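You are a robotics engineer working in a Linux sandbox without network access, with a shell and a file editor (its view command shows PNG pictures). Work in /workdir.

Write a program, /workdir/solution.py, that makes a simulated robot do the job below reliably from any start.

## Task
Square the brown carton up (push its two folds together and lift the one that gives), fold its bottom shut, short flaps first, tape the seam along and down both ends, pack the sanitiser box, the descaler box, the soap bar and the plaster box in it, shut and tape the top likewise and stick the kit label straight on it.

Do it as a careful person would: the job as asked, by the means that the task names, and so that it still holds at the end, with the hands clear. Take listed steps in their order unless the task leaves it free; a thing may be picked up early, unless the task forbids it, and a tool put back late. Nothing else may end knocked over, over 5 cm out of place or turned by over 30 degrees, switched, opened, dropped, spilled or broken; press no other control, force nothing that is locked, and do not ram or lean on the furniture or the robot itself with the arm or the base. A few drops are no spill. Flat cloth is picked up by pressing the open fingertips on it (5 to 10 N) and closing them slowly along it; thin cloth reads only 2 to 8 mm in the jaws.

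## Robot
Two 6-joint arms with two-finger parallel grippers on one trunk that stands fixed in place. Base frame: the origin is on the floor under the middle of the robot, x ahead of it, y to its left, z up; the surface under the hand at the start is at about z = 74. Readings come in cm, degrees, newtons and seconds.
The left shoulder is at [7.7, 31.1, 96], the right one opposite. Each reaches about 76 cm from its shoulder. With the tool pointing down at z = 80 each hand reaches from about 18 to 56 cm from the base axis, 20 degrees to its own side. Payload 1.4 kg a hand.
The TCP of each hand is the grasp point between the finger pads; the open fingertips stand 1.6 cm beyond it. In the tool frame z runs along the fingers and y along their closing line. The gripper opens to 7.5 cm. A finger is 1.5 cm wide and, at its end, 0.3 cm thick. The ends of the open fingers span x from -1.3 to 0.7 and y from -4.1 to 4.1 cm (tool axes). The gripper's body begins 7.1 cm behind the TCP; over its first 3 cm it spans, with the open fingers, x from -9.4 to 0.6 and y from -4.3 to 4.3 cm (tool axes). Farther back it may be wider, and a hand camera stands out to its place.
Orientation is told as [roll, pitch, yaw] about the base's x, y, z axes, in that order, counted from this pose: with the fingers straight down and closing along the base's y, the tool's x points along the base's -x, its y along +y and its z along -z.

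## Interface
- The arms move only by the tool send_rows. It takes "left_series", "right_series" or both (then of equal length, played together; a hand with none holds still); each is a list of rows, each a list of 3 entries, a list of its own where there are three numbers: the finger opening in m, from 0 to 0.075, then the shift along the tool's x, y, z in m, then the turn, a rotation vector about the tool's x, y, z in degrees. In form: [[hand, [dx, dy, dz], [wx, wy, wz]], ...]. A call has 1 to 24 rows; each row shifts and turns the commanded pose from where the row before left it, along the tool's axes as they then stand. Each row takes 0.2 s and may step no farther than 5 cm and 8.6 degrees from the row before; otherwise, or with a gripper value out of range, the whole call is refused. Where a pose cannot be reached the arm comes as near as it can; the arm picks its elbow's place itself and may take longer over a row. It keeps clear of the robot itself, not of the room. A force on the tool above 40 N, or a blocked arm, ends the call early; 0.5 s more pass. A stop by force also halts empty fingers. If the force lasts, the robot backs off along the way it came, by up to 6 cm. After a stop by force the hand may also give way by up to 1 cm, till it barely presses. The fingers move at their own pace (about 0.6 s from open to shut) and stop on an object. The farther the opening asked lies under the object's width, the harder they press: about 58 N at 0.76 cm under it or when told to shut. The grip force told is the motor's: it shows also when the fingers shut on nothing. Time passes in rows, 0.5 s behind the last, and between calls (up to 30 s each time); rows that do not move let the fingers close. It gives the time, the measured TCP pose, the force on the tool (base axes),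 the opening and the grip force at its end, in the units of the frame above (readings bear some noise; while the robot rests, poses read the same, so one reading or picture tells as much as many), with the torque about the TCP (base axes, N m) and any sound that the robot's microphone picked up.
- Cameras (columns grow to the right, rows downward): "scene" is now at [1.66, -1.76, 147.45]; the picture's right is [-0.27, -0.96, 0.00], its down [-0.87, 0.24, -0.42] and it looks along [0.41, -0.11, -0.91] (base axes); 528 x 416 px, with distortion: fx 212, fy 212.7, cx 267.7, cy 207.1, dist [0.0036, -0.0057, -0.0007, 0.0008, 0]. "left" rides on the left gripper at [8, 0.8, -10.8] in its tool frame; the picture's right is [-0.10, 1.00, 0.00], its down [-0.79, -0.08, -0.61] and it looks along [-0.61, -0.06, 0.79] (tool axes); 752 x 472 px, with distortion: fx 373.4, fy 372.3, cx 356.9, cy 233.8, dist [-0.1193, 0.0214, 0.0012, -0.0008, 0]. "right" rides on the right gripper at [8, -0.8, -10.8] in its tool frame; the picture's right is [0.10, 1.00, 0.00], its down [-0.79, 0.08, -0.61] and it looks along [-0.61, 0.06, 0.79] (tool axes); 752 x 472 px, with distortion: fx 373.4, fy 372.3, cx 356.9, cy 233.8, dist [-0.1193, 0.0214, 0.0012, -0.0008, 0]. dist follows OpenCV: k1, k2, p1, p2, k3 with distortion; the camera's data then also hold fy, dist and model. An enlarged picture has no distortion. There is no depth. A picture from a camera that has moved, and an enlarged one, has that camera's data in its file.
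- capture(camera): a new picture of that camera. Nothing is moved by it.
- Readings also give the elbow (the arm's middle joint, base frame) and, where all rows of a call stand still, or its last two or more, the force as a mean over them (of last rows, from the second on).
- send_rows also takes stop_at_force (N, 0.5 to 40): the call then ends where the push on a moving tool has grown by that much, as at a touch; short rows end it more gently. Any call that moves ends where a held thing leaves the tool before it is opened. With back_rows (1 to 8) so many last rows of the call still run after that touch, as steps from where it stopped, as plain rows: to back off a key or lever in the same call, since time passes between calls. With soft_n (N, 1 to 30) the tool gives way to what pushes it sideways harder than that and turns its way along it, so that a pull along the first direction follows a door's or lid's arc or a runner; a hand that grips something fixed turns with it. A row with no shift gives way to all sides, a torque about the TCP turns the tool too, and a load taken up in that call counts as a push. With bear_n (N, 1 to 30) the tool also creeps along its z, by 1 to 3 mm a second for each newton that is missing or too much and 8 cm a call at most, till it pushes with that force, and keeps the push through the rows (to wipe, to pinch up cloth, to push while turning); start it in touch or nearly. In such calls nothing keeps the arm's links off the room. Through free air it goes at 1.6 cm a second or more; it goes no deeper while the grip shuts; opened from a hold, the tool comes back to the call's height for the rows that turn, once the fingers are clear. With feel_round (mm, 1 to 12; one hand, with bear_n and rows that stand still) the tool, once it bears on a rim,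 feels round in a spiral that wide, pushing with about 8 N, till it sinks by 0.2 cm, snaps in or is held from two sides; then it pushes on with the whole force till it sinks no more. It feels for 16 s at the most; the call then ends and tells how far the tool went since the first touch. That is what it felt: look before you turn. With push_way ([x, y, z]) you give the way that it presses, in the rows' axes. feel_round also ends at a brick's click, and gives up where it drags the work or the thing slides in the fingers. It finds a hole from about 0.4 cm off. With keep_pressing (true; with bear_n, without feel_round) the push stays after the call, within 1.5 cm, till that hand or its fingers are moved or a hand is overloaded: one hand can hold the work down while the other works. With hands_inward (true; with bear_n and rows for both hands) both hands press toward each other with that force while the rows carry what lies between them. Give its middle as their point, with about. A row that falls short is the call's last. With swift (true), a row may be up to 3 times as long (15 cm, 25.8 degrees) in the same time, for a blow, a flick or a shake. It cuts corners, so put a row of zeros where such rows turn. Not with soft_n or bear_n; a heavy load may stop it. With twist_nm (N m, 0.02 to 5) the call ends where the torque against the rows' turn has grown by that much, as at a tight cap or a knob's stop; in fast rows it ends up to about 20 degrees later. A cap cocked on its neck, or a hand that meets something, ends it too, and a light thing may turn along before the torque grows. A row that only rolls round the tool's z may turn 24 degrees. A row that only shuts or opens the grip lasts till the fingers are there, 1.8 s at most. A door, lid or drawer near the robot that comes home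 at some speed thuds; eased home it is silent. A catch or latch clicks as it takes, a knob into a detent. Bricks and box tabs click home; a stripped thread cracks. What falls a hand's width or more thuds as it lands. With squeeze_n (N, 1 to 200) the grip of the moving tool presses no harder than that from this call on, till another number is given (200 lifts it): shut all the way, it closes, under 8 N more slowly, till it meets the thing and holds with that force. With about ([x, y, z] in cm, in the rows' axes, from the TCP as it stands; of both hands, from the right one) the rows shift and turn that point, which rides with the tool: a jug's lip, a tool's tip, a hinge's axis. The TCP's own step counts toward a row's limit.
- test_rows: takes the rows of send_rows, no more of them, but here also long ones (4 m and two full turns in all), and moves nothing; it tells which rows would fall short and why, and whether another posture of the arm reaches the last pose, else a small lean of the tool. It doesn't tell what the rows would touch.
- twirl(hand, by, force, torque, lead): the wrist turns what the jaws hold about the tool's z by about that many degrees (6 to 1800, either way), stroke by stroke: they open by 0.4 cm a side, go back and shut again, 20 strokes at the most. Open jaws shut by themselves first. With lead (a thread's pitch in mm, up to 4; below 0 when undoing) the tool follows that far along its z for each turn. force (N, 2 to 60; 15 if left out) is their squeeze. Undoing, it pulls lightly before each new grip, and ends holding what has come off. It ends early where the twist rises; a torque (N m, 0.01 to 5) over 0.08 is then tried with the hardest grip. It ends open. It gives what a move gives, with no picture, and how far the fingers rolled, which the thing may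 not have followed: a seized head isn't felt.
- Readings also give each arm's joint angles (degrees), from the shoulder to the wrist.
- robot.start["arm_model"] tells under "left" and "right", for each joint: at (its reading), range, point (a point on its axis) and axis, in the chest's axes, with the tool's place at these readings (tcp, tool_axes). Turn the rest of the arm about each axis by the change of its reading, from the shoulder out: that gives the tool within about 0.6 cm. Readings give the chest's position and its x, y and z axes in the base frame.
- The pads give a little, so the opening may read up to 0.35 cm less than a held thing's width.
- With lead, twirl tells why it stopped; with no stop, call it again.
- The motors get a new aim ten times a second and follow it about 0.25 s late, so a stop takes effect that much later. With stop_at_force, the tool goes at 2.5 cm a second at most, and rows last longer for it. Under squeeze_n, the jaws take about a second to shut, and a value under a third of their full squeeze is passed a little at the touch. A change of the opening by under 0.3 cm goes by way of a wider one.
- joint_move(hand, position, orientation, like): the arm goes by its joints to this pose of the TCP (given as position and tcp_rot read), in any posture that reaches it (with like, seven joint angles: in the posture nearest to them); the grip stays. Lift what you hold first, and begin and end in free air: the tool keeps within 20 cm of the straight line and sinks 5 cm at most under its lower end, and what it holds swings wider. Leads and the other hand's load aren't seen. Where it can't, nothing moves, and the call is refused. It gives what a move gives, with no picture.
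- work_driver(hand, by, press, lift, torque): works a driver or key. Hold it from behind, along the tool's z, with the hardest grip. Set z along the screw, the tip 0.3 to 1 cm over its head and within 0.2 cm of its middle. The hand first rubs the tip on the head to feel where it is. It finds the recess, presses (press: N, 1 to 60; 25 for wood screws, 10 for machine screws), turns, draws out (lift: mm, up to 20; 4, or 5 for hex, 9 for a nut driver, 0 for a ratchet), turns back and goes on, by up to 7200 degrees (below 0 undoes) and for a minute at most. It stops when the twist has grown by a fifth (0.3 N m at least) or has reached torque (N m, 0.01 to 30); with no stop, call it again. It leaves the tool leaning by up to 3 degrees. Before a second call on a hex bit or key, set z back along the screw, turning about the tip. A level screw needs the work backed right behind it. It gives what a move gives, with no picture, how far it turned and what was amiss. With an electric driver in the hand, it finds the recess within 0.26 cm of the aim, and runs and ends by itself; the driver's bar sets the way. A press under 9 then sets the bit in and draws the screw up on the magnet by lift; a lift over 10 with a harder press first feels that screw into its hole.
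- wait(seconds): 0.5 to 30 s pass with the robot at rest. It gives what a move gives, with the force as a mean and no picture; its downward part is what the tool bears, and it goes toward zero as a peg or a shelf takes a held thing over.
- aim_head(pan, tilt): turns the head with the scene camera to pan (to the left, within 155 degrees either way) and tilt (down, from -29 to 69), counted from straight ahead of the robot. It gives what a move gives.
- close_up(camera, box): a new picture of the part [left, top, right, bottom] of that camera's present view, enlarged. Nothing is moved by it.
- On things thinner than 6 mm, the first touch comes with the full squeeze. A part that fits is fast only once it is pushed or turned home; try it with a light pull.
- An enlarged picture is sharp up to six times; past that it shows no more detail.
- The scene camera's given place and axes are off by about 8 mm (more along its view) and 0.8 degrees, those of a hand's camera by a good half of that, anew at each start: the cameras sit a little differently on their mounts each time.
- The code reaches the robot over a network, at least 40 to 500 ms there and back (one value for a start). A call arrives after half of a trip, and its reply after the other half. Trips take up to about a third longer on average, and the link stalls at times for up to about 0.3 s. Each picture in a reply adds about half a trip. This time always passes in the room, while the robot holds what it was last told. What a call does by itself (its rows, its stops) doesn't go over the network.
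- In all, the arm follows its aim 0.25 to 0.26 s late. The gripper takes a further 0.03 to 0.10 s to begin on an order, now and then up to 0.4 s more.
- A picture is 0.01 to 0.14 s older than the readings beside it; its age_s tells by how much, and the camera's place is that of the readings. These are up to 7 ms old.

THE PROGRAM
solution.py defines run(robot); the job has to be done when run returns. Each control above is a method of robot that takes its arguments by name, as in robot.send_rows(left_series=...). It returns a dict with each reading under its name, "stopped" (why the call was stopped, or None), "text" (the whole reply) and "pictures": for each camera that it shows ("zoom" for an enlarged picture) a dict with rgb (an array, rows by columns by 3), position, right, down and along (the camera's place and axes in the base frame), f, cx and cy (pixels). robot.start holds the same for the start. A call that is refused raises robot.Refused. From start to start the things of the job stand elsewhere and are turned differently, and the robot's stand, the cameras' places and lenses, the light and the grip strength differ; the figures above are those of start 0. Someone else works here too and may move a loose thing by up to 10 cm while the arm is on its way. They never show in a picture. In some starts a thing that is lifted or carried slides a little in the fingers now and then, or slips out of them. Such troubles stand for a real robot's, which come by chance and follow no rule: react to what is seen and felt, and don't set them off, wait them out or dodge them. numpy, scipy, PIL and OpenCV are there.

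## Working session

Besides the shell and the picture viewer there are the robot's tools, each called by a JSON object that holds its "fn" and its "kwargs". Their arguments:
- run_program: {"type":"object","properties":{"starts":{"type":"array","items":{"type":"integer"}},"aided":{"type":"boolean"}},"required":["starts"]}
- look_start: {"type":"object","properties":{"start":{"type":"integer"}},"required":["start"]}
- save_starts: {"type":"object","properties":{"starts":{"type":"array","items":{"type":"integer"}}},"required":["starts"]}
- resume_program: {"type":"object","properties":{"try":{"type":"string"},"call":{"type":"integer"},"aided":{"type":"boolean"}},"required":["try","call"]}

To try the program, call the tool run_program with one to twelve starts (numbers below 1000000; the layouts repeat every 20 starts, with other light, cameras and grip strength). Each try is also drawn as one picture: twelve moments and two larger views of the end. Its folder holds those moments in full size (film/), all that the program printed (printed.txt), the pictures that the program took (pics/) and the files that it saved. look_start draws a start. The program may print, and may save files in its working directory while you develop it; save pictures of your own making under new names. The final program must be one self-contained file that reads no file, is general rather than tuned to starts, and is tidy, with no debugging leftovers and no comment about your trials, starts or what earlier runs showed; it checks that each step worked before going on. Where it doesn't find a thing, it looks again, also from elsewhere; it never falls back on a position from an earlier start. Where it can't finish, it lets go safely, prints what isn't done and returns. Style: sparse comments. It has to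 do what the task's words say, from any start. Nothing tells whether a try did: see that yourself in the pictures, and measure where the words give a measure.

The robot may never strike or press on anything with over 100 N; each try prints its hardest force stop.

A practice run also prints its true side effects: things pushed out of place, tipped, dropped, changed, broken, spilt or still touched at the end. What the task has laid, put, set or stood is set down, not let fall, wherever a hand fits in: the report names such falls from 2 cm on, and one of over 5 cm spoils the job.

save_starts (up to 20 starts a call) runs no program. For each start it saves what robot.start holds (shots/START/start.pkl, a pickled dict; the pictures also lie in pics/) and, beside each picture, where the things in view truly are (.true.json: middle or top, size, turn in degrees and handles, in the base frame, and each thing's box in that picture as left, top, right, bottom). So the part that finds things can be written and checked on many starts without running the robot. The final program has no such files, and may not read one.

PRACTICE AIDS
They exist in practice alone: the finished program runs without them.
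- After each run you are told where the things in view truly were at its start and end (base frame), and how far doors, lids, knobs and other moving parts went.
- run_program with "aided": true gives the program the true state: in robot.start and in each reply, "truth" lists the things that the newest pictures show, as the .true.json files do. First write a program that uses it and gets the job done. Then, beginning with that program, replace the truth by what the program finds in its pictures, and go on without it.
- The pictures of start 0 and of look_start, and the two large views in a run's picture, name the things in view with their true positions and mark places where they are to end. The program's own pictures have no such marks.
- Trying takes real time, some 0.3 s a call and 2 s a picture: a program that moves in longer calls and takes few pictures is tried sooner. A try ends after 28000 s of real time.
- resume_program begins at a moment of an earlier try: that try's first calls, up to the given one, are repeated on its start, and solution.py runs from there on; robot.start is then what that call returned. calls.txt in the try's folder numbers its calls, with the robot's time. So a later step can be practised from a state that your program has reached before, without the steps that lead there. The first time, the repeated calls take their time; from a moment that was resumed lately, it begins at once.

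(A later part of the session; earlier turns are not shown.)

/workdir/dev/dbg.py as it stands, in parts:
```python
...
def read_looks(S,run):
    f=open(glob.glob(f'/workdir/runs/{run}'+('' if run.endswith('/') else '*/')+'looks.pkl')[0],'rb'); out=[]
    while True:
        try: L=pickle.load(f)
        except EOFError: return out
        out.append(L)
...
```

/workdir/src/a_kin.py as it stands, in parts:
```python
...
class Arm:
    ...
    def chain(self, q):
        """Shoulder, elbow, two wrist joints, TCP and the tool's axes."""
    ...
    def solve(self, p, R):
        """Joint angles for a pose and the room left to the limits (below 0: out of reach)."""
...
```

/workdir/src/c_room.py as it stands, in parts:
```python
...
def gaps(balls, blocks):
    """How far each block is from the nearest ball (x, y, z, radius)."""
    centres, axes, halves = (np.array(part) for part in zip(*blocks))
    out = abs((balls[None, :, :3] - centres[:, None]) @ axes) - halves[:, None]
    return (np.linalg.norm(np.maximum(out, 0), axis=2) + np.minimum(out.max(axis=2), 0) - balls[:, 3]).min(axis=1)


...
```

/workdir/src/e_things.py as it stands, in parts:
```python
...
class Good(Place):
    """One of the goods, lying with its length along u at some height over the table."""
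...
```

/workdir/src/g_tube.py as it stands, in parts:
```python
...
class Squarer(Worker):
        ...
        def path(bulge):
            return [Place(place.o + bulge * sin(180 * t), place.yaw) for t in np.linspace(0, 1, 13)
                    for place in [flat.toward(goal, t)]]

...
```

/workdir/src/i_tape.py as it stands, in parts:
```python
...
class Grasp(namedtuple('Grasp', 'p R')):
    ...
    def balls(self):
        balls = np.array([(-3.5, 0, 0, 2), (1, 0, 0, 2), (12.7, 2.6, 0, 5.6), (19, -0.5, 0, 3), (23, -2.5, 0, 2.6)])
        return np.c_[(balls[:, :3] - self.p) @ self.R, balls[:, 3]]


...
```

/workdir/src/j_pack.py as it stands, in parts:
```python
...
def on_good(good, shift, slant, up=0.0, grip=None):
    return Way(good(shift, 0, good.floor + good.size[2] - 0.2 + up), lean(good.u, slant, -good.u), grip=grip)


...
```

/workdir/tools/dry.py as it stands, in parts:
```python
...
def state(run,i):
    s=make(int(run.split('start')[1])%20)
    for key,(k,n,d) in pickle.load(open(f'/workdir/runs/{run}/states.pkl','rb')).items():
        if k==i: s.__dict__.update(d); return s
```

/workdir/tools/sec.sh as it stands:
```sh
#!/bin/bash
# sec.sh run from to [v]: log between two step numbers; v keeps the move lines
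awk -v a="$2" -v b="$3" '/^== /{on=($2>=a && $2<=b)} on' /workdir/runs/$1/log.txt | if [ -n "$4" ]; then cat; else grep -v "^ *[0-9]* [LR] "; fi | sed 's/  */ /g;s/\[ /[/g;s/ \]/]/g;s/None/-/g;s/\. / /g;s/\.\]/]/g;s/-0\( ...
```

```bash
cd /workdir; for s in 46 52 53 54 58 59; do echo "--- $s"; tools/sec.sh 115_start$s 13 16 | grep -v "settle" | cut -c1-150 ; done
```

```text
--- 46
== 13 pack sanitiser box call 553 t 1162
 see#88 upr [44 -18 -27 94 58 0 0 0] m=0.88 err [-0.4 -0.3 0.1] 0.2 87.2 [-75, -1, -1, 0]
 sanitiser box#89 [37.7 23.9] 87 err [-0.1 -0.1] 0
 relay l [28 -1] 270 0 (0, 0)
 sanitiser box#94 [28.1 -1.6] 89 err [0.3 0.8] 2
!! pack, try 1: the carton has been moved
 relay r [28.1 -1.6] 89 0 (np.float64(-2.5999999999999996), 10)
 see#96 upr [44 -24 -51 94 58 0 0 0] m=0.88 err [-0.4 -0.3 0.1] 0.3 87.2 [-75, -1, -1, 0]
 see#98 upr [44 -18 -23 94 58 0 0 0] m=0.88 err [-0.5 -0.2 0.2] -0.4 87.2 [-75, -, -1, 0]
 packed#99 False
 sanitiser box#104 [27.8 -1.5] 86 err [0.3 0.8] 3
!! pack, try 2: the thing to be taken has been moved
 see#106 upr [44 -18 -23 94 58 0 0 0] m=0.88 err [-0.5 -0.2 0.2] -0.1 87.2 [-75, -, -1, 0]
 packed#107 False
 sanitiser box#112 [27.8 -1.4] 87 err [0.3 0.7] 2
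!! pack, try 3: the thing to be taken has been moved
GAVE UP 'pack' failed 3 times
== 14 pack descaler box call 655 t 1343
 see#114 upr [44 -18 -23 94 58 0 0 0] m=0.88 err [-0.5 -0.2 0.2] -0.1 87.2 [-75, -, -1, 0]
 descaler box#115 [37.6 11.9] 92 err [-0.1 -0.1] 0
 see#117 upr [43 -18 -23 93 58 0 0 0] m=0.88 err [-0.4 0 0.1] 0.1 87.2 [-75, 0, -1, 0]
 packed#118 True descaler[2.7 -2.7 2.3] 1 t6
== 15 pack soap bar call 685 t 1396
 see#119 upr [43 -18 -23 92 58 0 0 0] m=0.88 err [-0.4 0 0.1] -0.1 87.2 [-75, 0, -1, 0]
 soap bar#120 [29.3 24] 87 err [-0.1 -0.2] 0
 relay l [40 -1] 0 0 (0, 0)
 soap bar#121 [40.2 -0.7] 2 err [-0.2 -0.1] 0
 see#123 upr [43 -19 -23 91 58 0 0 0] m=0.87 err [-0.4 -0.1 0.1] -0.1 87.2 [-75, -1, -1, 0]
 packed#124 True descaler[2.9 -2.8 2.3] 0 t1 soap[-5.2 -2.6 2.1] -3 t1
== 16 pack plaster box call 731 t 1473
 see#125 upr [43 -19 -23 92 58 0 0 0] m=0.87 err [-0.4 -0.1 0.1] -0.0 87.2 [-75, -1, -1, 0]
 plaster box#126 [29.2 12] 92 err [-0.1 -0.2] 0
 relay l [40 -1] 0 0 (0, 0)
 plaster box#127 [40.8 -0.9] 2 err [-0.2 -0.1] 0
 see#129 upr [43 -18 -24 92 58 0 0 0] m=0.87 err [-0.3 -0.1 0.1] 0.1 87.2 [-75, -1, -1, 0]
 packed#130 True descaler[2.9 -2.8 2.3] 0 t1 soap[-5.2 -3.1 2.1] -3 t1 plaster[-6.4 3.2 2.3] -1 t1
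--- 52
== 13 pack sanitiser box call 459 t 976
 see#81 upr [39 -24 -34 93 58 0 1 0] m=0.93 err [-0.3 -0.2 0] -0.3 87.3 [-71, -1, 0, 0]
 sanitiser box#84 [50.8 13.6] 87 err [-0.2 0] 0
 plaster box#87 [42.2 1.8] 91 err [-0.2 -0.1] 0
 relay r [37 -43] -60 0 (0, 10)
 sanitiser box#88 [50.8 13.6] 87 err [-0.2 0] 0
 relay l [41.4 -3.7] 272 0.8 (0, 10)
 sanitiser box#89 [41.2 -2.7] 94 err [-0.2 0] 0
 relay r [46 -43] 30 0 (0, 0)
 sanitiser box#90 [45.5 -43] 30 err [-0.2 0.1] 0
 see#92 upr [39 -24 -34 93 58 0 1 0] m=0.91 err [-0.2 -0.2 0] -0.4 87.3 [-71, -1, 0, 0]
 packed#93 True sanitiser[1.8 3 2.4] 2 t4
== 14 pack descaler box call 558 t 1144
 see#94 upr [39 -24 -34 93 58 0 1 0] m=0.91 err [-0.2 -0.2 0] -0.4 87.3 [-71, -1, 0, 0]
 descaler box#97 [50.6 1.6] 91 err [-0.2 0] 0
 relay r [46 -43] 30 0 (0, 30)
 descaler box#98 [45.6 -43.2] 28 err [-0.3 0.1] 0
 see#100 upr [38 -24 -34 94 58 0 1 0] m=0.86 err [-0.2 -0.2 0] -0.2 87.3 [-71, -1, 0, 0]
 packed#101 True sanitiser[1.9 2.9 2.4] 2 t4 descaler[2.5 -3.6 2.2] 1 t5
== 15 pack soap bar call 608 t 1226
 see#102 upr [38 -24 -34 94 58 0 1 0] m=0.87 err [-0.1 -0.2 0] -0.3 87.3 [-71, -1, 0, 0]
 soap bar#105 [42.3 13.7] 87 err [-0.1 0] 0
 relay r [46 -43] 30 0 (0, 30)
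 soap bar#107 [45.4 -43.1] 29 err [-0.1 0.2] 0
!! pack, try 1: the carton does not look as it should
!! pack, try 2: the carton does not look as it should
!! pack, try 3: the carton does not look as it should
GAVE UP 'pack' failed 3 times
== 16 pack plaster box call 676 t 1332
!! pack, try 1: the carton does not look as it should
!! pack, try 2: the carton does not look as it should
!! pack, try 3: the carton does not look as it should
GAVE UP 'pack' failed 3 times
--- 53
== 13 pack sanitiser box call 415 t 944
 see#75 upr [46 -22 -27 93 -68 0 1 0] m=0.90 err [-0.3 -0.1 0] 0.2 87.2 [-65, 1, -1, 1]
 sanitiser box#76 [34.7 0.6] 92 err [-0.2 0] 0
 see#78 upr [46 -22 -27 93 -68 0 1 0] m=0.90 err [-0.4 0 0] -0.0 87.2 [-65, 1, -1, 1]
 packed#79 True sanitiser[2.1 3.3 2.5] 1 t5
== 14 pack descaler box call 446 t 1005
 see#80 upr [46 -22 -27 93 -68 0 1 0] m=0.90 err [-0.4 0 0] -0.0 87.2 [-65, 1, -1, 1]
 descaler box#81 [33.8 12.6] 97 err [-0.2 0] 0
!! pack, try 1: the descaler box is not in the jaws
 see#82 upr [46 -22 -27 93 -68 0 1 0] m=0.90 err [-0.4 0 0] -0.0 87.2 [-65, 1, -1, 1]
 packed#83 False sanitiser[2.1 3.3 2.5] 1 t5
 descaler box#86 [33.7 3.6] 99 err [-0.1 0] 0
 relay l [33.8 12.6] 277 0.8 (0, 0)
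 descaler box#87 [33.5 13.3] 98 err [-0.2 0] 0
 see#89 upr [46 -22 -27 93 -68 0 1 0] m=0.90 err [-0.4 -0.1 0] 0.2 87.2 [-65, 1, -1, 1]
 packed#90 True sanitiser[2 3.3 2.5] 1 t5 descaler[3 -3.4 2.2] 1 t0
== 15 pack soap bar call 521 t 1146
 see#91 upr [46 -22 -27 93 -68 0 1 0] m=0.90 err [-0.4 -0.1 0] 0.2 87.2 [-65, 1, -1, 1]
 soap bar#92 [43.1 1.2] 92 err [-0.2 0] 0
 relay r [34 -34] -30 0 (0, 10)
 soap bar#94 [34 -34] 149 err [-0.2 -0.1] 0
 see#96 upr [46 -22 -27 93 -68 0 1 0] m=0.90 err [-0.4 -0.1 0] 0.3 87.2 [-65, 0, -1, 1]
 packed#97 True sanitiser[2.1 3.4 2.5] 0 t4 descaler[3 -3.4 2.2] 1 t0 soap[-5.7 -3 2] 0 t0
== 16 pack plaster box call 573 t 1251
 see#98 upr [46 -22 -27 93 -68 0 1 0] m=0.90 err [-0.4 -0.1 0] 0.3 87.2 [-65, 0, -1, 1]
 plaster box#99 [42.2 13.3] 97 err [-0.2 -0.1] 0
 relay r [34 -34] -30 0 (0, 40)
 plaster box#101 [34.3 -34.2] 149 err [-0.1 0] -1
 see#103 upr [46 -22 -28 94 -68 0 1 0] m=0.90 err [-0.3 -0.2 0] 0.2 87.2 [-65, 0, -1, 1]
 packed#104 True sanitiser[2.2 3.4 2.5] 0 t4 descaler[3.1 -3.5 2.2] 1 t0 soap[-5.6 -3.1 2] 0 t0 plaster[-5.6 3.2 2.1] -1 t0
--- 54
== 13 pack sanitiser box call 481 t 1091
 see#83 upr [41 -19 -34 92 75 0 0 0] m=0.87 err [-0.2 -0.2 0] 0.0 87.2 [-74, -1, -1, 1]
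 sanitiser box#84 [34.9 23.2] 75 err [-0.2 -0.1] -1
 relay l [28 -4] 240 0 (0, 0)
 sanitiser box#85 [28.3 -3.6] 61 err [-0.2 0] 0
!! pack, try 1: the sanitiser box is not in the jaws
 see#86 upr [43 -24 -47 91 75 0 0 0] m=0.91 err [-0.1 -0.3 0] -0.0 87.2 [-63, -1, -1, 1]
 see#88 upr [40 -20 -25 92 75 0 0 0] m=0.91 err [-0.3 -0.1 0] -0.6 87.2 [-63, 0, -1, 1]
 packed#89 False
 sanitiser box#92 [35.5 -3.1] 57 err [-0.2 0] 1
 relay l [28 -4] 240 0 (0, -30)
 556 left SHORT: row 1 (row 1: the arm would meet the robot's body; short by 2.7 cm and 1.0 degrees)
 557 left SHORT: row 1 (row 1: the arm would meet the robot's body; short by 2.4 cm and 0.0 degrees)
!! pack, try 2: an arm does not get past the robot itself
 relay l [35.5 -3.1] 57 0 (0, -30)
 559 left SHORT: row 2 (row 2: the arm would meet the robot's body; short by 1.5 cm and 1.0 degrees)
 560 left SHORT: row 1 (row 1: the arm would meet the robot's body; short by 2.6 cm and 4.0 degrees)
 562 left SHORT: row 3 (row 3: the arm would meet the robot's body; short by 1.1 cm and 1.0 degrees)
 564 left SHORT: row 1 (row 1: the arm would meet the robot's body; short by 3.6 cm and 4.0 degrees)
 565 left SHORT: row 1 (row 1: the arm would meet the robot's body; short by 2.2 cm and 3.0 degrees)
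 566 left SHORT: row 1 (row 1: the arm would meet the robot's body; short by 2.4 cm and 3.0 degrees)
!! pack, try 3: an arm does not get past the robot itself
 567 left SHORT: row 1 (row 1: the arm would meet the robot's body; short by 3.2 cm and 4.0 degrees)
 568 left SHORT: row 1 (row 1: the arm would meet the robot's body; short by 1.5 cm and 2.0 degrees)
 569 left SHORT: row 1 (row 1: the arm would meet the robot's body; short by 1.4 cm and 2.0 degrees)
 570 left SHORT: row 1 (row 1: the arm would meet the robot's body; short by 1.5 cm and 2.0 degrees)
 571 left SHORT: row 1 (row 1: the arm would meet the robot's body; short by 1.3 cm and 1.0 degrees)
 573 left SHORT: row 1 (row 1: the arm would meet the robot's body; short by 1.6 cm and 1.0 degrees)
 574 left SHORT: row 1 (row 1: the arm would meet the robot's body; short by 1.1 cm and 1.0 degrees)
 575 left SHORT: row 1 (row 1: the arm would meet the robot's body; short by 3.7 cm and 5.0 degrees)
GAVE UP 'pack' failed 3 times
== 14 pack descaler box call 576 t 1267
 577 left SHORT: row 1 (row 1: the arm would meet the robot's body; short by 2.0 cm and 2.0 degrees)
 578 left SHORT: row 1 (row 1: the arm would meet the robot's body; short by 2.6 cm and 0.0 degrees)
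!! pack, try 1: an arm does not get past the robot itself
 579 left SHORT: row 1 (row 1: the arm would meet the robot's body; short by 2.9 cm and 3.0 degrees)
 580 left SHORT: row 1 (row 1: the arm would meet the robot's body; short by 1.3 cm and 1.0 degrees)
 581 left SHORT: row 1 (row 1: the arm would meet the robot's body; short by 1.1 cm and 1.0 degrees)
 582 left SHORT: row 1 (row 1: the arm would meet the robot's body; short by 1.4 cm and 1.0 degrees)
 583 left SHORT: row 1 (row 1: the arm would meet the robot's body; short by 1.5 cm and 1.0 degrees)
 585 left SHORT: row 1 (row 1: the arm would meet the robot's body; short by 1.3 cm and 2.0 degrees)
 586 left SHORT: row 1 (row 1: the arm would meet the robot's body; short by 1.1 cm and 0.0 degrees)
 587 left SHORT: row 1 (row 1: the arm would meet the robot's body; short by 3.4 cm and 4.0 degrees)
 588 left SHORT: row 1 (row 1: the arm would meet the robot's body; short by 2.8 cm and 3.0 degrees)
 589 left SHORT: row 1 (row 1: the arm would meet the robot's body; short by 2.2 cm and 3.0 degrees)
 590 left SHORT: row 1 (row 1: the arm would meet the robot's body; short by 2.5 cm and 3.0 degrees)
!! pack, try 2: an arm does not get past the robot itself
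 591 left SHORT: row 1 (row 1: the arm would meet the robot's body; short by 3.1 cm and 3.0 degrees)
 592 left SHORT: row 1 (row 1: the arm would meet the robot's body; short by 1.4 cm and 2.0 degrees)
 593 left SHORT: row 1 (row 1: the arm would meet the robot's body; short by 1.5 cm and 2.0 degrees)
 594 left SHORT: row 1 (row 1: the arm would meet the robot's body; short by 1.4 cm and 2.0 degrees)
 595 left SHORT: row 1 (row 1: the arm would meet the robot's body; short by 1.5 cm and 2.0 degrees)
 597 left SHORT: row 1 (row 1: the arm would meet the robot's body; short by 1.7 cm and 1.0 degrees)
 598 left SHORT: row 1 (row 1: the arm would meet the robot's body; short by 1.5 cm and 0.0 degrees)
 600 left SHORT: row 1 (row 1: the arm would meet the robot's body; short by 3.9 cm and 5.0 degrees)
 601 left SHORT: row 1 (row 1: the arm would meet the robot's body; short by 2.2 cm and 3.0 degrees)
 602 left SHORT: row 1 (row 1: the arm would meet the robot's body; short by 2.6 cm and 3.0 degrees)
!! pack, try 3: an arm does not get past the robot itself
 603 left SHORT: row 1 (row 1: the arm would meet the robot's body; short by 2.7 cm and 4.0 degrees)
 604 left SHORT: row 1 (row 1: the arm would meet the robot's body; short by 1.5 cm and 2.0 degrees)
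 605 left SHORT: row 1 (row 1: the arm would meet the robot's body; short by 1.3 cm and 2.0 degrees)
 606 left SHORT: row 1 (row 1: the arm would meet the robot's body; short by 1.1 cm and 1.0 degrees)
 607 left SHORT: row 1 (row 1: the arm would meet the robot's body; short by 1.5 cm and 3.0 degrees)
 609 left SHORT: row 1 (row 1: the arm would meet the robot's body; short by 1.8 cm and 1.0 degrees)
 610 left SHORT: row 1 (row 1: the arm would meet the robot's body; short by 2.8 cm and 4.0 degrees)
 611 left SHORT: row 1 (row 1: the arm would meet the robot's body; short by 2.8 cm and 3.0 degrees)
GAVE UP 'pack' failed 3 times
== 15 pack soap bar call 612 t 1305
 613 left SHORT: row 1 (row 1: the arm would meet the robot's body; short by 2.2 cm and 3.0 degrees)
 614 left SHORT: row 1 (row 1: the arm would meet the robot's body; short by 2.7 cm and 4.0 degrees)
!! pack, try 1: an arm does not get past the robot itself
 615 left SHORT: row 1 (row 1: the arm would meet the robot's body; short by 1.8 cm and 2.0 degrees)
 616 left SHORT: row 1 (row 1: the arm would meet the robot's body; short by 1.5 cm and 2.0 degrees)
 617 left SHORT: row 1 (row 1: the arm would meet the robot's body; short by 1.5 cm and 2.0 degrees)
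 618 left SHORT: row 1 (row 1: the arm would meet the robot's body; short by 1.4 cm and 2.0 degrees)
 619 left SHORT: row 1 (row 1: the arm would meet the robot's body; short by 1.5 cm and 2.0 degrees)
 620 left SHORT: row 1 (row 1: the arm would meet the robot's body; short by 1.2 cm and 1.0 degrees)
 622 left SHORT: row 1 (row 1: the arm would meet the robot's body; short by 1.4 cm and 1.0 degrees)
 623 left SHORT: row 1 (row 1: the arm would meet the robot's body; short by 0.9 cm and 0.0 degrees)
 625 left SHORT: row 1 (row 1: the arm would meet the robot's body; short by 1.2 cm and 1.0 degrees)
 626 left SHORT: row 1 (row 1: the arm would meet the robot's body; short by 2.7 cm and 3.0 degrees)
 627 left SHORT: row 1 (row 1: the arm would meet the robot's body; short by 2.2 cm and 3.0 degrees)
 628 left SHORT: row 1 (row 1: the arm would meet the robot's body; short by 2.6 cm and 3.0 degrees)
!! pack, try 2: an arm does not get past the robot itself
 629 left SHORT: row 2 (row 2: the arm would meet the robot's body; short by 0.7 cm and 1.0 degrees)
 630 left SHORT: row 1 (row 1: the arm would meet the robot's body; short by 1.5 cm and 2.0 degrees)
 631 left SHORT: row 1 (row 1: the arm would meet the robot's body; short by 1.4 cm and 2.0 degrees)
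 632 left SHORT: row 1 (row 1: the arm would meet the robot's body; short by 1.3 cm and 2.0 degrees)
 633 left SHORT: row 1 (row 1: the arm would meet the robot's body; short by 1.2 cm and 1.0 degrees)
 634 left SHORT: row 1 (row 1: the arm would meet the robot's body; short by 1.4 cm and 2.0 degrees)
 636 left SHORT: row 1 (row 1: the arm would meet the robot's body; short by 2.0 cm and 1.0 degrees)
 637 left SHORT: row 2 (row 2: the arm would meet the robot's body; short by 2.2 cm and 2.0 degrees)
 638 left SHORT: row 1 (row 1: the arm would meet the robot's body; short by 2.7 cm and 4.0 degrees)
 639 left SHORT: row 1 (row 1: the arm would meet the robot's body; short by 2.1 cm and 3.0 degrees)
 640 left SHORT: row 1 (row 1: the arm would meet the robot's body; short by 2.4 cm and 3.0 degrees)
!! pack, try 3: an arm does not get past the robot itself
 641 left SHORT: row 5 (row 5: the arm would meet the robot's body; short by 1.1 cm and 1.0 degrees)
 642 left SHORT: row 1 (row 1: the arm would meet the robot's body; short by 1.6 cm and 2.0 degrees)
 643 left SHORT: row 1 (row 1: the arm would meet the robot's body; short by 1.3 cm and 1.0 degrees)
 644 left SHORT: row 1 (row 1: the arm would meet the robot's body; short by 1.3 cm and 1.0 degrees)
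 645 left SHORT: row 1 (row 1: the arm would meet the robot's body; short by 1.3 cm and 2.0 degrees)
 646 left SHORT: row 1 (row 1: the arm would meet the robot's body; short by 1.5 cm and 2.0 degrees)
 648 left SHORT: row 1 (row 1: the arm would meet the robot's body; short by 1.8 cm and 2.0 degrees)
 649 left SHORT: row 1 (row 1: the arm would meet the robot's body; short by 0.5 cm and 0.0 degrees)
 651 left SHORT: row 3 (row 3: the arm would meet the robot's body; short by 1.9 cm and 3.0 degrees)
 652 left SHORT: row 1 (row 1: the arm would meet the robot's body; short by 2.6 cm and 3.0 degrees)
GAVE UP 'pack' failed 3 times
== 16 pack plaster box call 653 t 1350
 see#93 upr [53 -23 -49 92 75 0 0 0] m=0.94 err [-0.5 -0.4 0] 0.0 87.2 [-65, -, -1, 0]
 see#95 upr [40 -20 -29 93 75 0 0 0] m=0.92 err [-0.2 -0.1 0] 0.0 87.2 [-65, 0, -1, 0]
 plaster box#96 [24 13.4] 79 err [-0.2 -0.1] 0
 see#98 upr [40 -20 -29 93 75 0 0 0] m=0.91 err [-0.3 -0.2 0] -0.6 87.2 [-65, 0, -1, 0]
 packed#99 True sanitiser[-15.6 9.8 1.8] 90 t0 plaster[-5.7 2.7 2.1] -1 t0
--- 58
== 13 pack sanitiser box call 482 t 1045
 see#83 upr [44 -18 -29 92 78 0 -1 0] m=0.90 err [-0.1 -0.2 0] 0.2 88.9 [-74, -, 1, 4]
 sanitiser box#84 [30.3 18] 115 err [-0.1 0] 0
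 relay l [34 5] 30 0 (0, 0)
 sanitiser box#85 [34.2 5.8] 31 err [-0.1 0] 0
!! pack, try 1: the thing to be taken has been moved
 see#87 upr [44 -18 -29 92 78 0 -1 0] m=0.90 err [-0.1 -0.2 0] 0.2 88.9 [-74, -, 1, 4]
 packed#88 False
 sanitiser box#91 [28.8 -2.7] 31 err [-0.1 0.1] -1
 525 right SHORT: row 4 (row 4: the arm would meet the robot's body; short by 0.8 cm and 0.0 degrees)
 526 right SHORT: row 1 (row 1: the arm would meet the robot's body; short by 1.3 cm and 2.0 degrees)
 see#93 upr [46 -19 -29 92 78 0 -1 0] m=0.90 err [-0.1 -0.3 0.1] -0.6 88.9 [-74, -, 1, 4]
 packed#94 True sanitiser[0.3 2.1 2.6] 2 t1
== 14 pack descaler box call 549 t 1153
 see#95 upr [46 -19 -29 92 78 0 -1 0] m=0.90 err [-0.1 -0.3 0.1] -0.4 88.9 [-74, -, 1, 4]
 descaler box#96 [24.7 28.7] 120 err [0 -0.1] 0
 relay l [34 5] 30 0 (0, 0)
 descaler box#97 [34.2 5.6] 30 err [-0.1 0] -1
!! pack, try 1: the carton does not look as it should
!! pack, try 2: the carton does not look as it should
!! pack, try 3: the carton does not look as it should
GAVE UP 'pack' failed 3 times
== 15 pack soap bar call 613 t 1252
!! pack, try 1: the carton does not look as it should
!! pack, try 2: the carton does not look as it should
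!! pack, try 3: the carton does not look as it should
GAVE UP 'pack' failed 3 times
== 16 pack plaster box call 628 t 1265
!! pack, try 1: the carton does not look as it should
!! pack, try 2: the carton does not look as it should
!! pack, try 3: the carton does not look as it should
GAVE UP 'pack' failed 3 times
--- 59
== 13 pack sanitiser box call 514 t 1145
 see#88 upr [45 -17 -29 90 55 0 -1 0] m=0.91 err [-0.1 -0.1 0] -0.0 87.2 [-73, -, -1, 1]
 sanitiser box#89 [37 28.2] 72 err [-0.1 0] 0
 relay l [37 2] 30 0 (0, 0)
 sanitiser box#90 [37.2 2] 31 err [-0.1 0] 0
 see#92 upr [44 -17 -28 92 55 0 -1 0] m=0.91 err [0 -0.2 0] -0.2 87.2 [-73, -1, -1, 1]
 packed#93 True sanitiser[2 3.1 2.4] 0 t4
== 14 pack descaler box call 557 t 1229
 see#94 upr [44 -17 -28 92 55 0 -1 0] m=0.91 err [0 -0.2 0] -0.2 87.2 [-73, -1, -1, 1]
 descaler box#95 [33.8 16.7] 77 err [-0.1 -0.1] 0
 relay l [34 2] 240 0 (0, -10)
 descaler box#96 [34.6 2.6] 60 err [-0.2 0] 0
!! pack, try 1: the carton has been moved
 relay r [34.6 2.6] 60 0 (np.float64(-2.4), 10)
 see#98 upr [47 -20 -30 92 55 0 -1 0] m=0.92 err [-0.2 -0.1 0] -0.4 87.2 [-82, -1, -1, 1]
 see#100 upr [44 -18 -24 93 55 0 -1 0] m=0.88 err [-0.1 -0.1 0] -0.2 87.2 [-82, 0, -1, 1]
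 packed#101 False sanitiser[2 3 2.4] 6 t4
 descaler box#102 [34.5 2.2] 61 err [-0.2 0.1] 0
 628 heard: thud
 STOP 628 stopped in row 10 (right hand): the held thing left the tool; the commanded pose is now th
!! pack, try 2: a move was stopped: stopped in row 10 (right hand): the held thing left the tool; the commanded pose is now the measured one
 relay r [34.5 2.2] 61 0 (np.float64(-2.4), 10)
 see#103 upr [44 -18 -24 92 55 0 -1 0] m=0.88 err [-0.1 -0.1 0] -0.3 87.2 [-82, 0, -1, 1]
 packed#104 False sanitiser[2 3 2.4] 6 t4
 descaler box#109 [31.5 3.1] 109 err [-0.3 -4.8] -55
!! pack, try 3: the thing to be taken has been moved
GAVE UP 'pack' failed 3 times
== 15 pack soap bar call 665 t 1458
 see#111 upr [44 -18 -24 92 55 0 -1 0] m=0.88 err [-0.1 -0.1 0] -0.3 87.2 [-82, 0, -1, 1]
 soap bar#112 [28.9 30.5] 72 err [0 -0.1] 0
 relay l [28 -7] 240 0 (0, 0)
 soap bar#113 [29 -6.9] 51 err [-0.7 0.2] 10
 relay l [28 -7] 240 0 (0, -10)
 soap bar#114 [28.5 -7.7] 53 err [-0.7 0.3] 10
 relay l [28 -7] 240 0 (0, 0)
 soap bar#115 [28.4 -7.9] 52 err [-0.6 0.2] 9
 relay l [28 -7] 240 0 (0, 0)
 soap bar#116 [28.5 -7.6] 52 err [-0.6 0.2] 9
 relay l [28 -7] 240 0 (0, 0)
!! pack, try 1: the soap bar cannot be brought in reach
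 see#117 upr [49 -20 -28 91 55 0 -1 0] m=0.91 err [-0.1 -0.2 0] -0.2 - [-82, -, 0, 1]
 see#119 upr [43 -18 -24 93 55 0 -1 0] m=0.88 err [-0.1 -0.1 0] 0.1 87.2 [-82, 0, 0, 1]
 packed#120 False sanitiser[1.8 3 2.4] 7 t4
 soap bar#121 [28.6 -7.7] 52 err [-0.6 0.2] 9
 relay l [25 -7] 270 0 (0, -10)
 soap bar#122 [25.2 -6.9] 93 err [-0.1 0.1] 0
!! pack, try 2: the carton has been moved
 relay r [25.2 -6.9] 93 0 (np.float64(2.05), 6)
 see#124 upr [48 -20 -22 95 55 0 -1 0] m=0.90 err [-0.2 -0.1 0] 0.1 - [-66, 0, 0, 1]
 see#126 upr [43 -18 -23 96 55 0 -1 0] m=0.92 err [0 -0.1 0] -0.1 87.2 [-66, 0, 0, 1]
 packed#127 False sanitiser[1.9 3.1 2.4] 12 t4
 soap bar#128 [25.3 -6.9] 94 err [-0.1 0.1] -1
 see#130 upr [43 -18 -24 96 55 0 -1 0] m=0.89 err [0.1 -0.1 0] -0.1 87.2 [-73, 0, 0, 1]
 packed#131 True sanitiser[2.1 3.3 2.5] 12 t4 soap[-5.7 -2.7 2.1] -4 t0
== 16 pack plaster box call 881 t 1893
 see#132 upr [43 -18 -24 96 55 0 -1 0] m=0.90 err [0.1 -0.1 0] -0.1 87.2 [-73, 0, 0, 1]
 plaster box#133 [25.7 18.9] 77 err [-0.1 0] 0
 relay r [28 -28] -60 0 (0, 20)
 plaster box#134 [27.9 -28.2] 120 err [-0.1 0.2] 0
 see#136 upr [43 -18 -25 96 55 0 -1 0] m=0.87 err [0 -0.1 0] -0.1 87.2 [-73, 0, 0, 1]
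 packed#137 True sanitiser[2.1 3.2 2.5] 12 t4 soap[-5.8 -2.9 2.1] -3 t0 plaster[-6.5 2.8 2.1] 3 t0
```

```bash
cd /workdir; sed -i 's/grep -v "^ \*\[0-9\]\* \[LR\] "; fi/grep -v "^ *[0-9]* [LR] "; fi | awk '"'"'\/SHORT\/{if(n++<2)print; next} {n=0; print}'"'"'/' tools/sec.sh; cat tools/sec.sh; grep -E "^ *55[2-9] [LR]" runs/115_start54/log.txt | cut -c1-110; sed -n 1,150p src/a_kin.py | grep -n "class Arm" -A75 | cut -d- -f2- | cut -c1-170; cat > /tmp/b.py <<'E'
import sys; sys.path.insert(0,'/workdir/tools'); sys.path.insert(0,'/workdir/dev')
from looks import *
Ls=dbg.read_looks(S,'115_start52/'); last=None
for L in Ls:
    for k,t in L['T'].items():
        if 'board' in k:
            x=(np.round(t['centre'],0).tolist(),round(t['yaw']))
            if x!=last: print(L['k'],L['n'],L['step'],k,x,t['size']); last=x
E
python /tmp/b.py; python tools/looks.py 115_start59/ 3 105b 108b 109b
```

```text
#!/bin/bash
# sec.sh run from to [v]: log between two step numbers; v keeps the move lines
awk -v a="$2" -v b="$3" '/^== /{on=($2>=a && $2<=b)} on' /workdir/runs/$1/log.txt | if [ -n "$4" ]; then cat; else grep -v "^ *[0-9]* [LR] "; fi | awk '/SHORT/{if(n++<2)print; next} {n=0; print}' | sed 's/  */ /g;s/\[ /[/g;s/ \]/]/g;s/None/-/g;s/\. / /g;s/\.\]/]/g;s/-0\([] ]\)/0\1/g'
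   552 L [-18.    9.    5.4] err [ 0.1 -0.2 -0.3] [-1.  0.  0.] F [ 0.  4. -0.] o 4.58 ld 0.7 rtf=-77 rw=87 rb
   553 L [-18.    9.    5.4] err [-0.2 -0.1 -0.4] [0. 0. 0.] F [ 0. -3. -1.] o 4.58 ld 1.1 rtf=-80 rw=87 rbf=9
   554 L [-18.    9.    3.2] err [ 0.  -0.3  0.3] [-1. -0.  0.] F [ 0. -0.  4.] o 4.58 ld 1.3 rtf=-88 rw=87 rb
   555 L [-18.    9.    3.2] err [ 0.1 -0.3  0.4] [-1. -0.  0.] F [-1. -0.  1.] o 6.98 ld 1.4 rtf=-88 rw=87 rb
   557 L [-18.    9.   10.4] err [ 0.5 -0.8 -5.9] [-2. -1.  0.] F [-1.  4.  1.] o 6.98 ld 4.7 rtf=-80 rw=87 rb
   558 L [-17.5   8.2   4.5] err [-0.  -0.1 -2.7] [ 2. -1. -1.] F [-1.  3.  7.] o 7.03 ld 2.2 rtf=-103 rw=87 r
   558 R [ -1.2 -30.8  28.7] err [0.  0.  0.4] [-0. -0.  0.] F [ 1.  0. -2.] o 1.5 ld 0.4
79:class Arm:
    """Kinematics and compliance of one arm (cm, degrees, newtons).

    The joints lie off their motors' readings by offsets, which leave the TCP where it is read in the home posture."""

    LOW = vec(-148, -88, 2, -88, 2, -118)
    HIGH = vec(173, 118, 175, 88, 178, 118)
    HOME = vec(0, 30, 100, 50, 90, 0)
    UPPER, FORE, LINK, BEND = 26.4, 25.23, 7.4, 13.76
    TIP = vec(4.45, 0, 16.63)
    STIFFNESS = np.radians(vec(8000, 8000, 8000, 1000, 1000, 1000))
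    FRICTION = vec(0.28, 0.48, 0.65, 0.77, 0.75, 0.76)
    LOAD_FRICTION = vec(0, 0.43, 0.2, 0.62, 0.85, 0) / 30

    def __init__(self, name, offsets=np.zeros(6)):
        self.side = 1 if name == RIGHT else -1
        self.base = vec(6, -30 * self.side, 96)
        self.offsets = offsets
        self.base = self.base + self.pose(self.HOME)[0] - self.pose(self.HOME + offsets)[0]

    def chain(self, q):
        """Shoulder, elbow, two wrist joints, TCP and the tool's axes."""
        out = vec(cos(q[0]), self.side * sin(q[0]), 0)
        points = [self.base + 2 * out]
        pitch = q[1] + q[2] + q[3]
        for length, angle in (self.UPPER, q[1]), (self.FORE, q[1] + q[2] - self.BEND), (self.LINK, pitch):
            points.append(points[-1] + length * (out * sin(angle) + Z * cos(angle)))
        R = Rz(self.side * q[0]) @ Ry(pitch - 180) @ Rx(self.side * (90 - q[4])) @ Rz(-self.side * q[5]) @ DOWN
        return points + [points[-1] + R @ self.TIP], R

    def pose(self, q):
        points, R = self.chain(q)
        return points[-1], R

    def solve(self, p, R):
        """Joint angles for a pose and the room left to the limits (below 0: out of reach)."""
        wrist = p - R @ self.TIP - self.base
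        azimuth = bearing(wrist)
        M = Rz(-azimuth) @ R @ DOWN
        pitch = (np.degrees(np.arctan2(M[0, 2], M[2, 2])) + 240) % 360 - 60
        lean = -np.degrees(np.arcsin(np.clip(M[1, 2], -1, 1)))
        roll = np.degrees(np.arctan2(M[1, 0], M[1, 1]))
        r = np.hypot(*wrist[:2]) - 2 - self.LINK * sin(pitch)
        h = wrist[2] - self.LINK * cos(pitch)
        span = np.hypot(r, h)
        a, b = self.UPPER, self.FORE
        elbow = np.degrees(np.arccos(np.clip((span ** 2 - a * a - b * b) / (2 * a * b), -1, 1)))
        shoulder = np.degrees(np.arctan2(r, h) - np.arctan2(b * sin(elbow), a + b * cos(elbow)))
        elbow += self.BEND
        q = vec(self.side * azimuth, shoulder, elbow, pitch - shoulder - elbow, 90 - self.side * lean, -self.side * roll)
        motors = q - self.offsets
        return q, min((motors - self.LOW).min(), (self.HIGH - motors).min(), 4 * (a + b - span - 0.5))

    def jacobian(self, q):
        (_, *points), R = self.chain(q)
        out = vec(cos(q[0]), self.side * sin(q[0]), 0)
        across = np.cross(Z, out)
        pitch = q[1] + q[2] + q[3]
        lean = self.side * (out * cos(pitch) - Z * sin(pitch))
        axes = [self.side * Z, across, across, across, lean, self.side * R[:, 2]]
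        pivots = [self.base, self.base + 2 * out, points[0], points[1], points[2], points[2]]
        return np.array([np.r_[np.cross(a, points[-1] - o), a] for a, o in zip(axes, pivots)]).T

    def deflection(self, q, load):
        """How far the joints' aims must lead for the tool to exert this force and torque."""
        return self.jacobian(q).T @ load / self.STIFFNESS

    def friction(self, q):
        return self.FRICTION + self.LOAD_FRICTION * abs(self.jacobian(q)[2])

    def load(self, q, deflection):
        return np.linalg.lstsq(self.jacobian(q).T, deflection * self.STIFFNESS, rcond=1e-4)[0]
1 7 survey stores board ([45.0, 2.0, 74.0], -90) [24.0, 17.0, 0.8]
32 73 crack stores board ([46.0, 8.0, 74.0], -91) [24.0, 17.0, 0.8]
```

View /workdir/view/a.png

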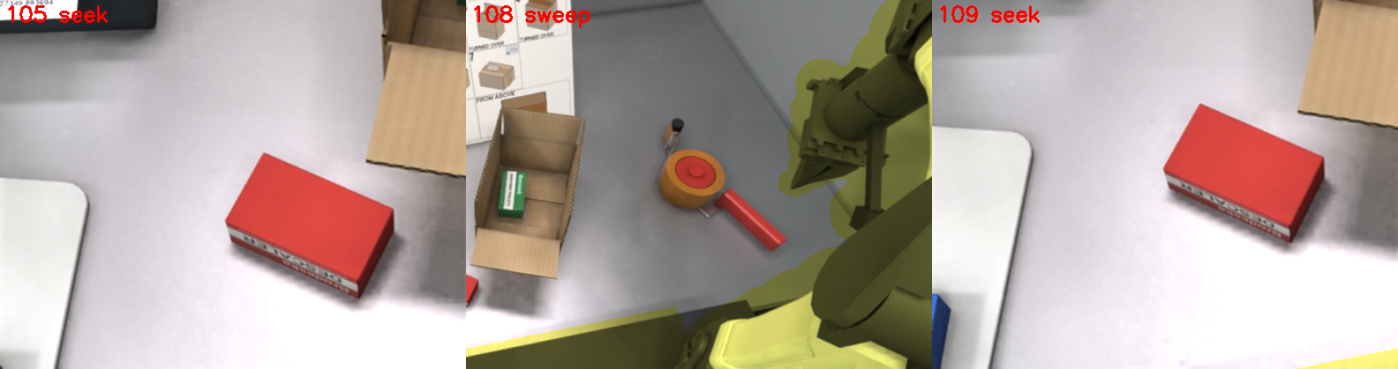

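```bash
cd /workdir; tools/sec.sh 115_start52 1 2 | cut -c1-170; grep -E "^ *52[3-6] [LR]" runs/115_start58/log.txt | cut -c1-100; cat > /tmp/c.py <<'E'
import sys; sys.path.insert(0,'/workdir/tools'); sys.path.insert(0,'/workdir/dev')
from dry import *
s=state('115_start54',13)
def show(s,n,w):
    h=s.hands[n]; q,room=h.arm.solve(w.p,w.R); pts=h.arm.chain(q)[0]; b=s.balls(n,q,7)
    g=[gaps(b,[k])[0] for k in s.things['stand']]; i=np.argmin([gaps(x[None],s.things['stand']).min() for x in b])
    print(q.round(),round(room),*[p.round() for p in pts],np.round(g,1),i,len(b),b[i])
for up in 0,1.5,3,7: show(s,LEFT,on_good(Good('sanitiser box',(28,-4),240,0),0,-30,up))
s=state('115_start58',13)
for yaw in 31,211:
  for up in 0,3,7: show(s,RIGHT,on_good(Good('sanitiser box',(28.8,-2.7),yaw,0),-2.6,10,up))
E
python /tmp/c.py
```

```text
== 1 choose_spot call 54 t 105
== 2 crack call 55 t 107
 flat#29 lyi [46 -30 -110 4 0 0 0 0] m=0.95 err [0.2 -0.3 0] 0.5 2.0 [0, 0, -, 0]
 flat#31 lyi [47 -22 -92 4 0 0 0 0] m=0.95 err [-0.1 -0.3 -0.1] 0.0 2.0 [-, 0, -, 0]
 see#33 lyi [47 -22 -91 4 0 -20 0 0] m=0.97 err [-0.2 -0.2 -0.2] 0.0 2.0 [-, -20, 0, 0]
 settle l7>1 r3>2
   523 R [-22.1   3.7   6.4] err [-0.  -0.2 -0.1] [-0. -0.  0.] F [-1. -1.  2.] o 6.94 ld 0.9 rtf=-9
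   524 R [-22.1   3.7   6.4] err [-0.  -0.  -0.1] [ 0. -0. -0.] F [-2. -0.  1.] o 6.94 ld 0.4 rtf=-9
   525 R [-22.1   3.7   3.4] err [-0.1 -0.6  0.7] [-0.  1. -0.] F [-0.  0.  2.] o 6.94 ld 1.8 rtf=-1
[ 72.  66.  60.  74. 112. -44.] 15 [ 8. 28. 96.] [ 16.   5. 106.] [ 23. -17.  96.] [ 22. -15.  90.] [28. -4. 77.] [3.1 7.4] 45 52 [ 21.9 -14.5  89.6   4.5]
[ 72.  65.  60.  76. 112. -44.] 15 [ 8. 28. 96.] [ 15.   5. 107.] [ 23. -17.  98.] [ 22. -15.  91.] [28. -4. 79.] [3.3 7.4] 45 52 [ 21.9 -14.5  91.1   4.5]
[ 72.  63.  59.  79. 112. -44.] 13 [ 8. 28. 96.] [ 15.   6. 108.] [ 23. -17.  99.] [ 22. -15.  93.] [28. -4. 80.] [3.3 7.3] 31 52 [ 18.7 -10.8  81.5   1.2]
[ 72.  60.  57.  85. 112. -44.] 7 [ 8. 28. 96.] [ 15.   6. 109.] [ 23. -17. 103.] [ 22. -15.  97.] [28. -4. 84.] [3.2 7.2] 31 52 [ 18.7 -10.8  85.5   1.2]
[ 53.  28. 120.  23.  94.  22.] 55 [  9. -29.  96.] [ 16. -19. 119.] [ 27.  -4. 102.] [28. -3. 95.] [27. -4. 77.] [ 1.5 12.8] 44 52 [17.8 -9.3 88.1  2. ]
[ 53.  23. 118.  30.  94.  22.] 57 [  9. -29.  96.] [ 15. -20. 120.] [ 27.  -4. 105.] [28. -3. 98.] [27. -4. 80.] [ 1.9 12.8] 44 52 [17.8 -9.3 91.1  2. ]
[ 53.  19. 114.  38.  94.  22.] 53 [  9. -29.  96.] [ 14. -22. 121.] [ 27.  -4. 109.] [ 28.  -3. 102.] [27. -4. 84.] [ 4.6 12.8] 44 52 [17.8 -9.3 95.1  2. ]
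[  52.   35.  107.   47.   86. -159.] -40 [  9. -29.  96.] [ 18. -17. 117.] [ 30.  -1. 102.] [30. -2. 95.] [31. -1. 77.] [ 6.8 15. ] 31 52 [22.3 -1.1 85.   1.2]
[  52.   31.  105.   53.   86. -159.] -40 [  9. -29.  96.] [ 17. -18. 118.] [ 30.  -1. 105.] [30. -2. 98.] [31. -1. 80.] [ 6.8 15.1] 31 52 [22.3 -1.1 88.   1.2]
[  52.   27.  101.   61.   86. -159.] -40 [  9. -29.  96.] [ 16. -19. 119.] [ 30.  -1. 109.] [ 30.  -2. 102.] [31. -1. 84.] [ 7.2 15. ] 31 52 [22.3 -1.1 92.   1.2]
```

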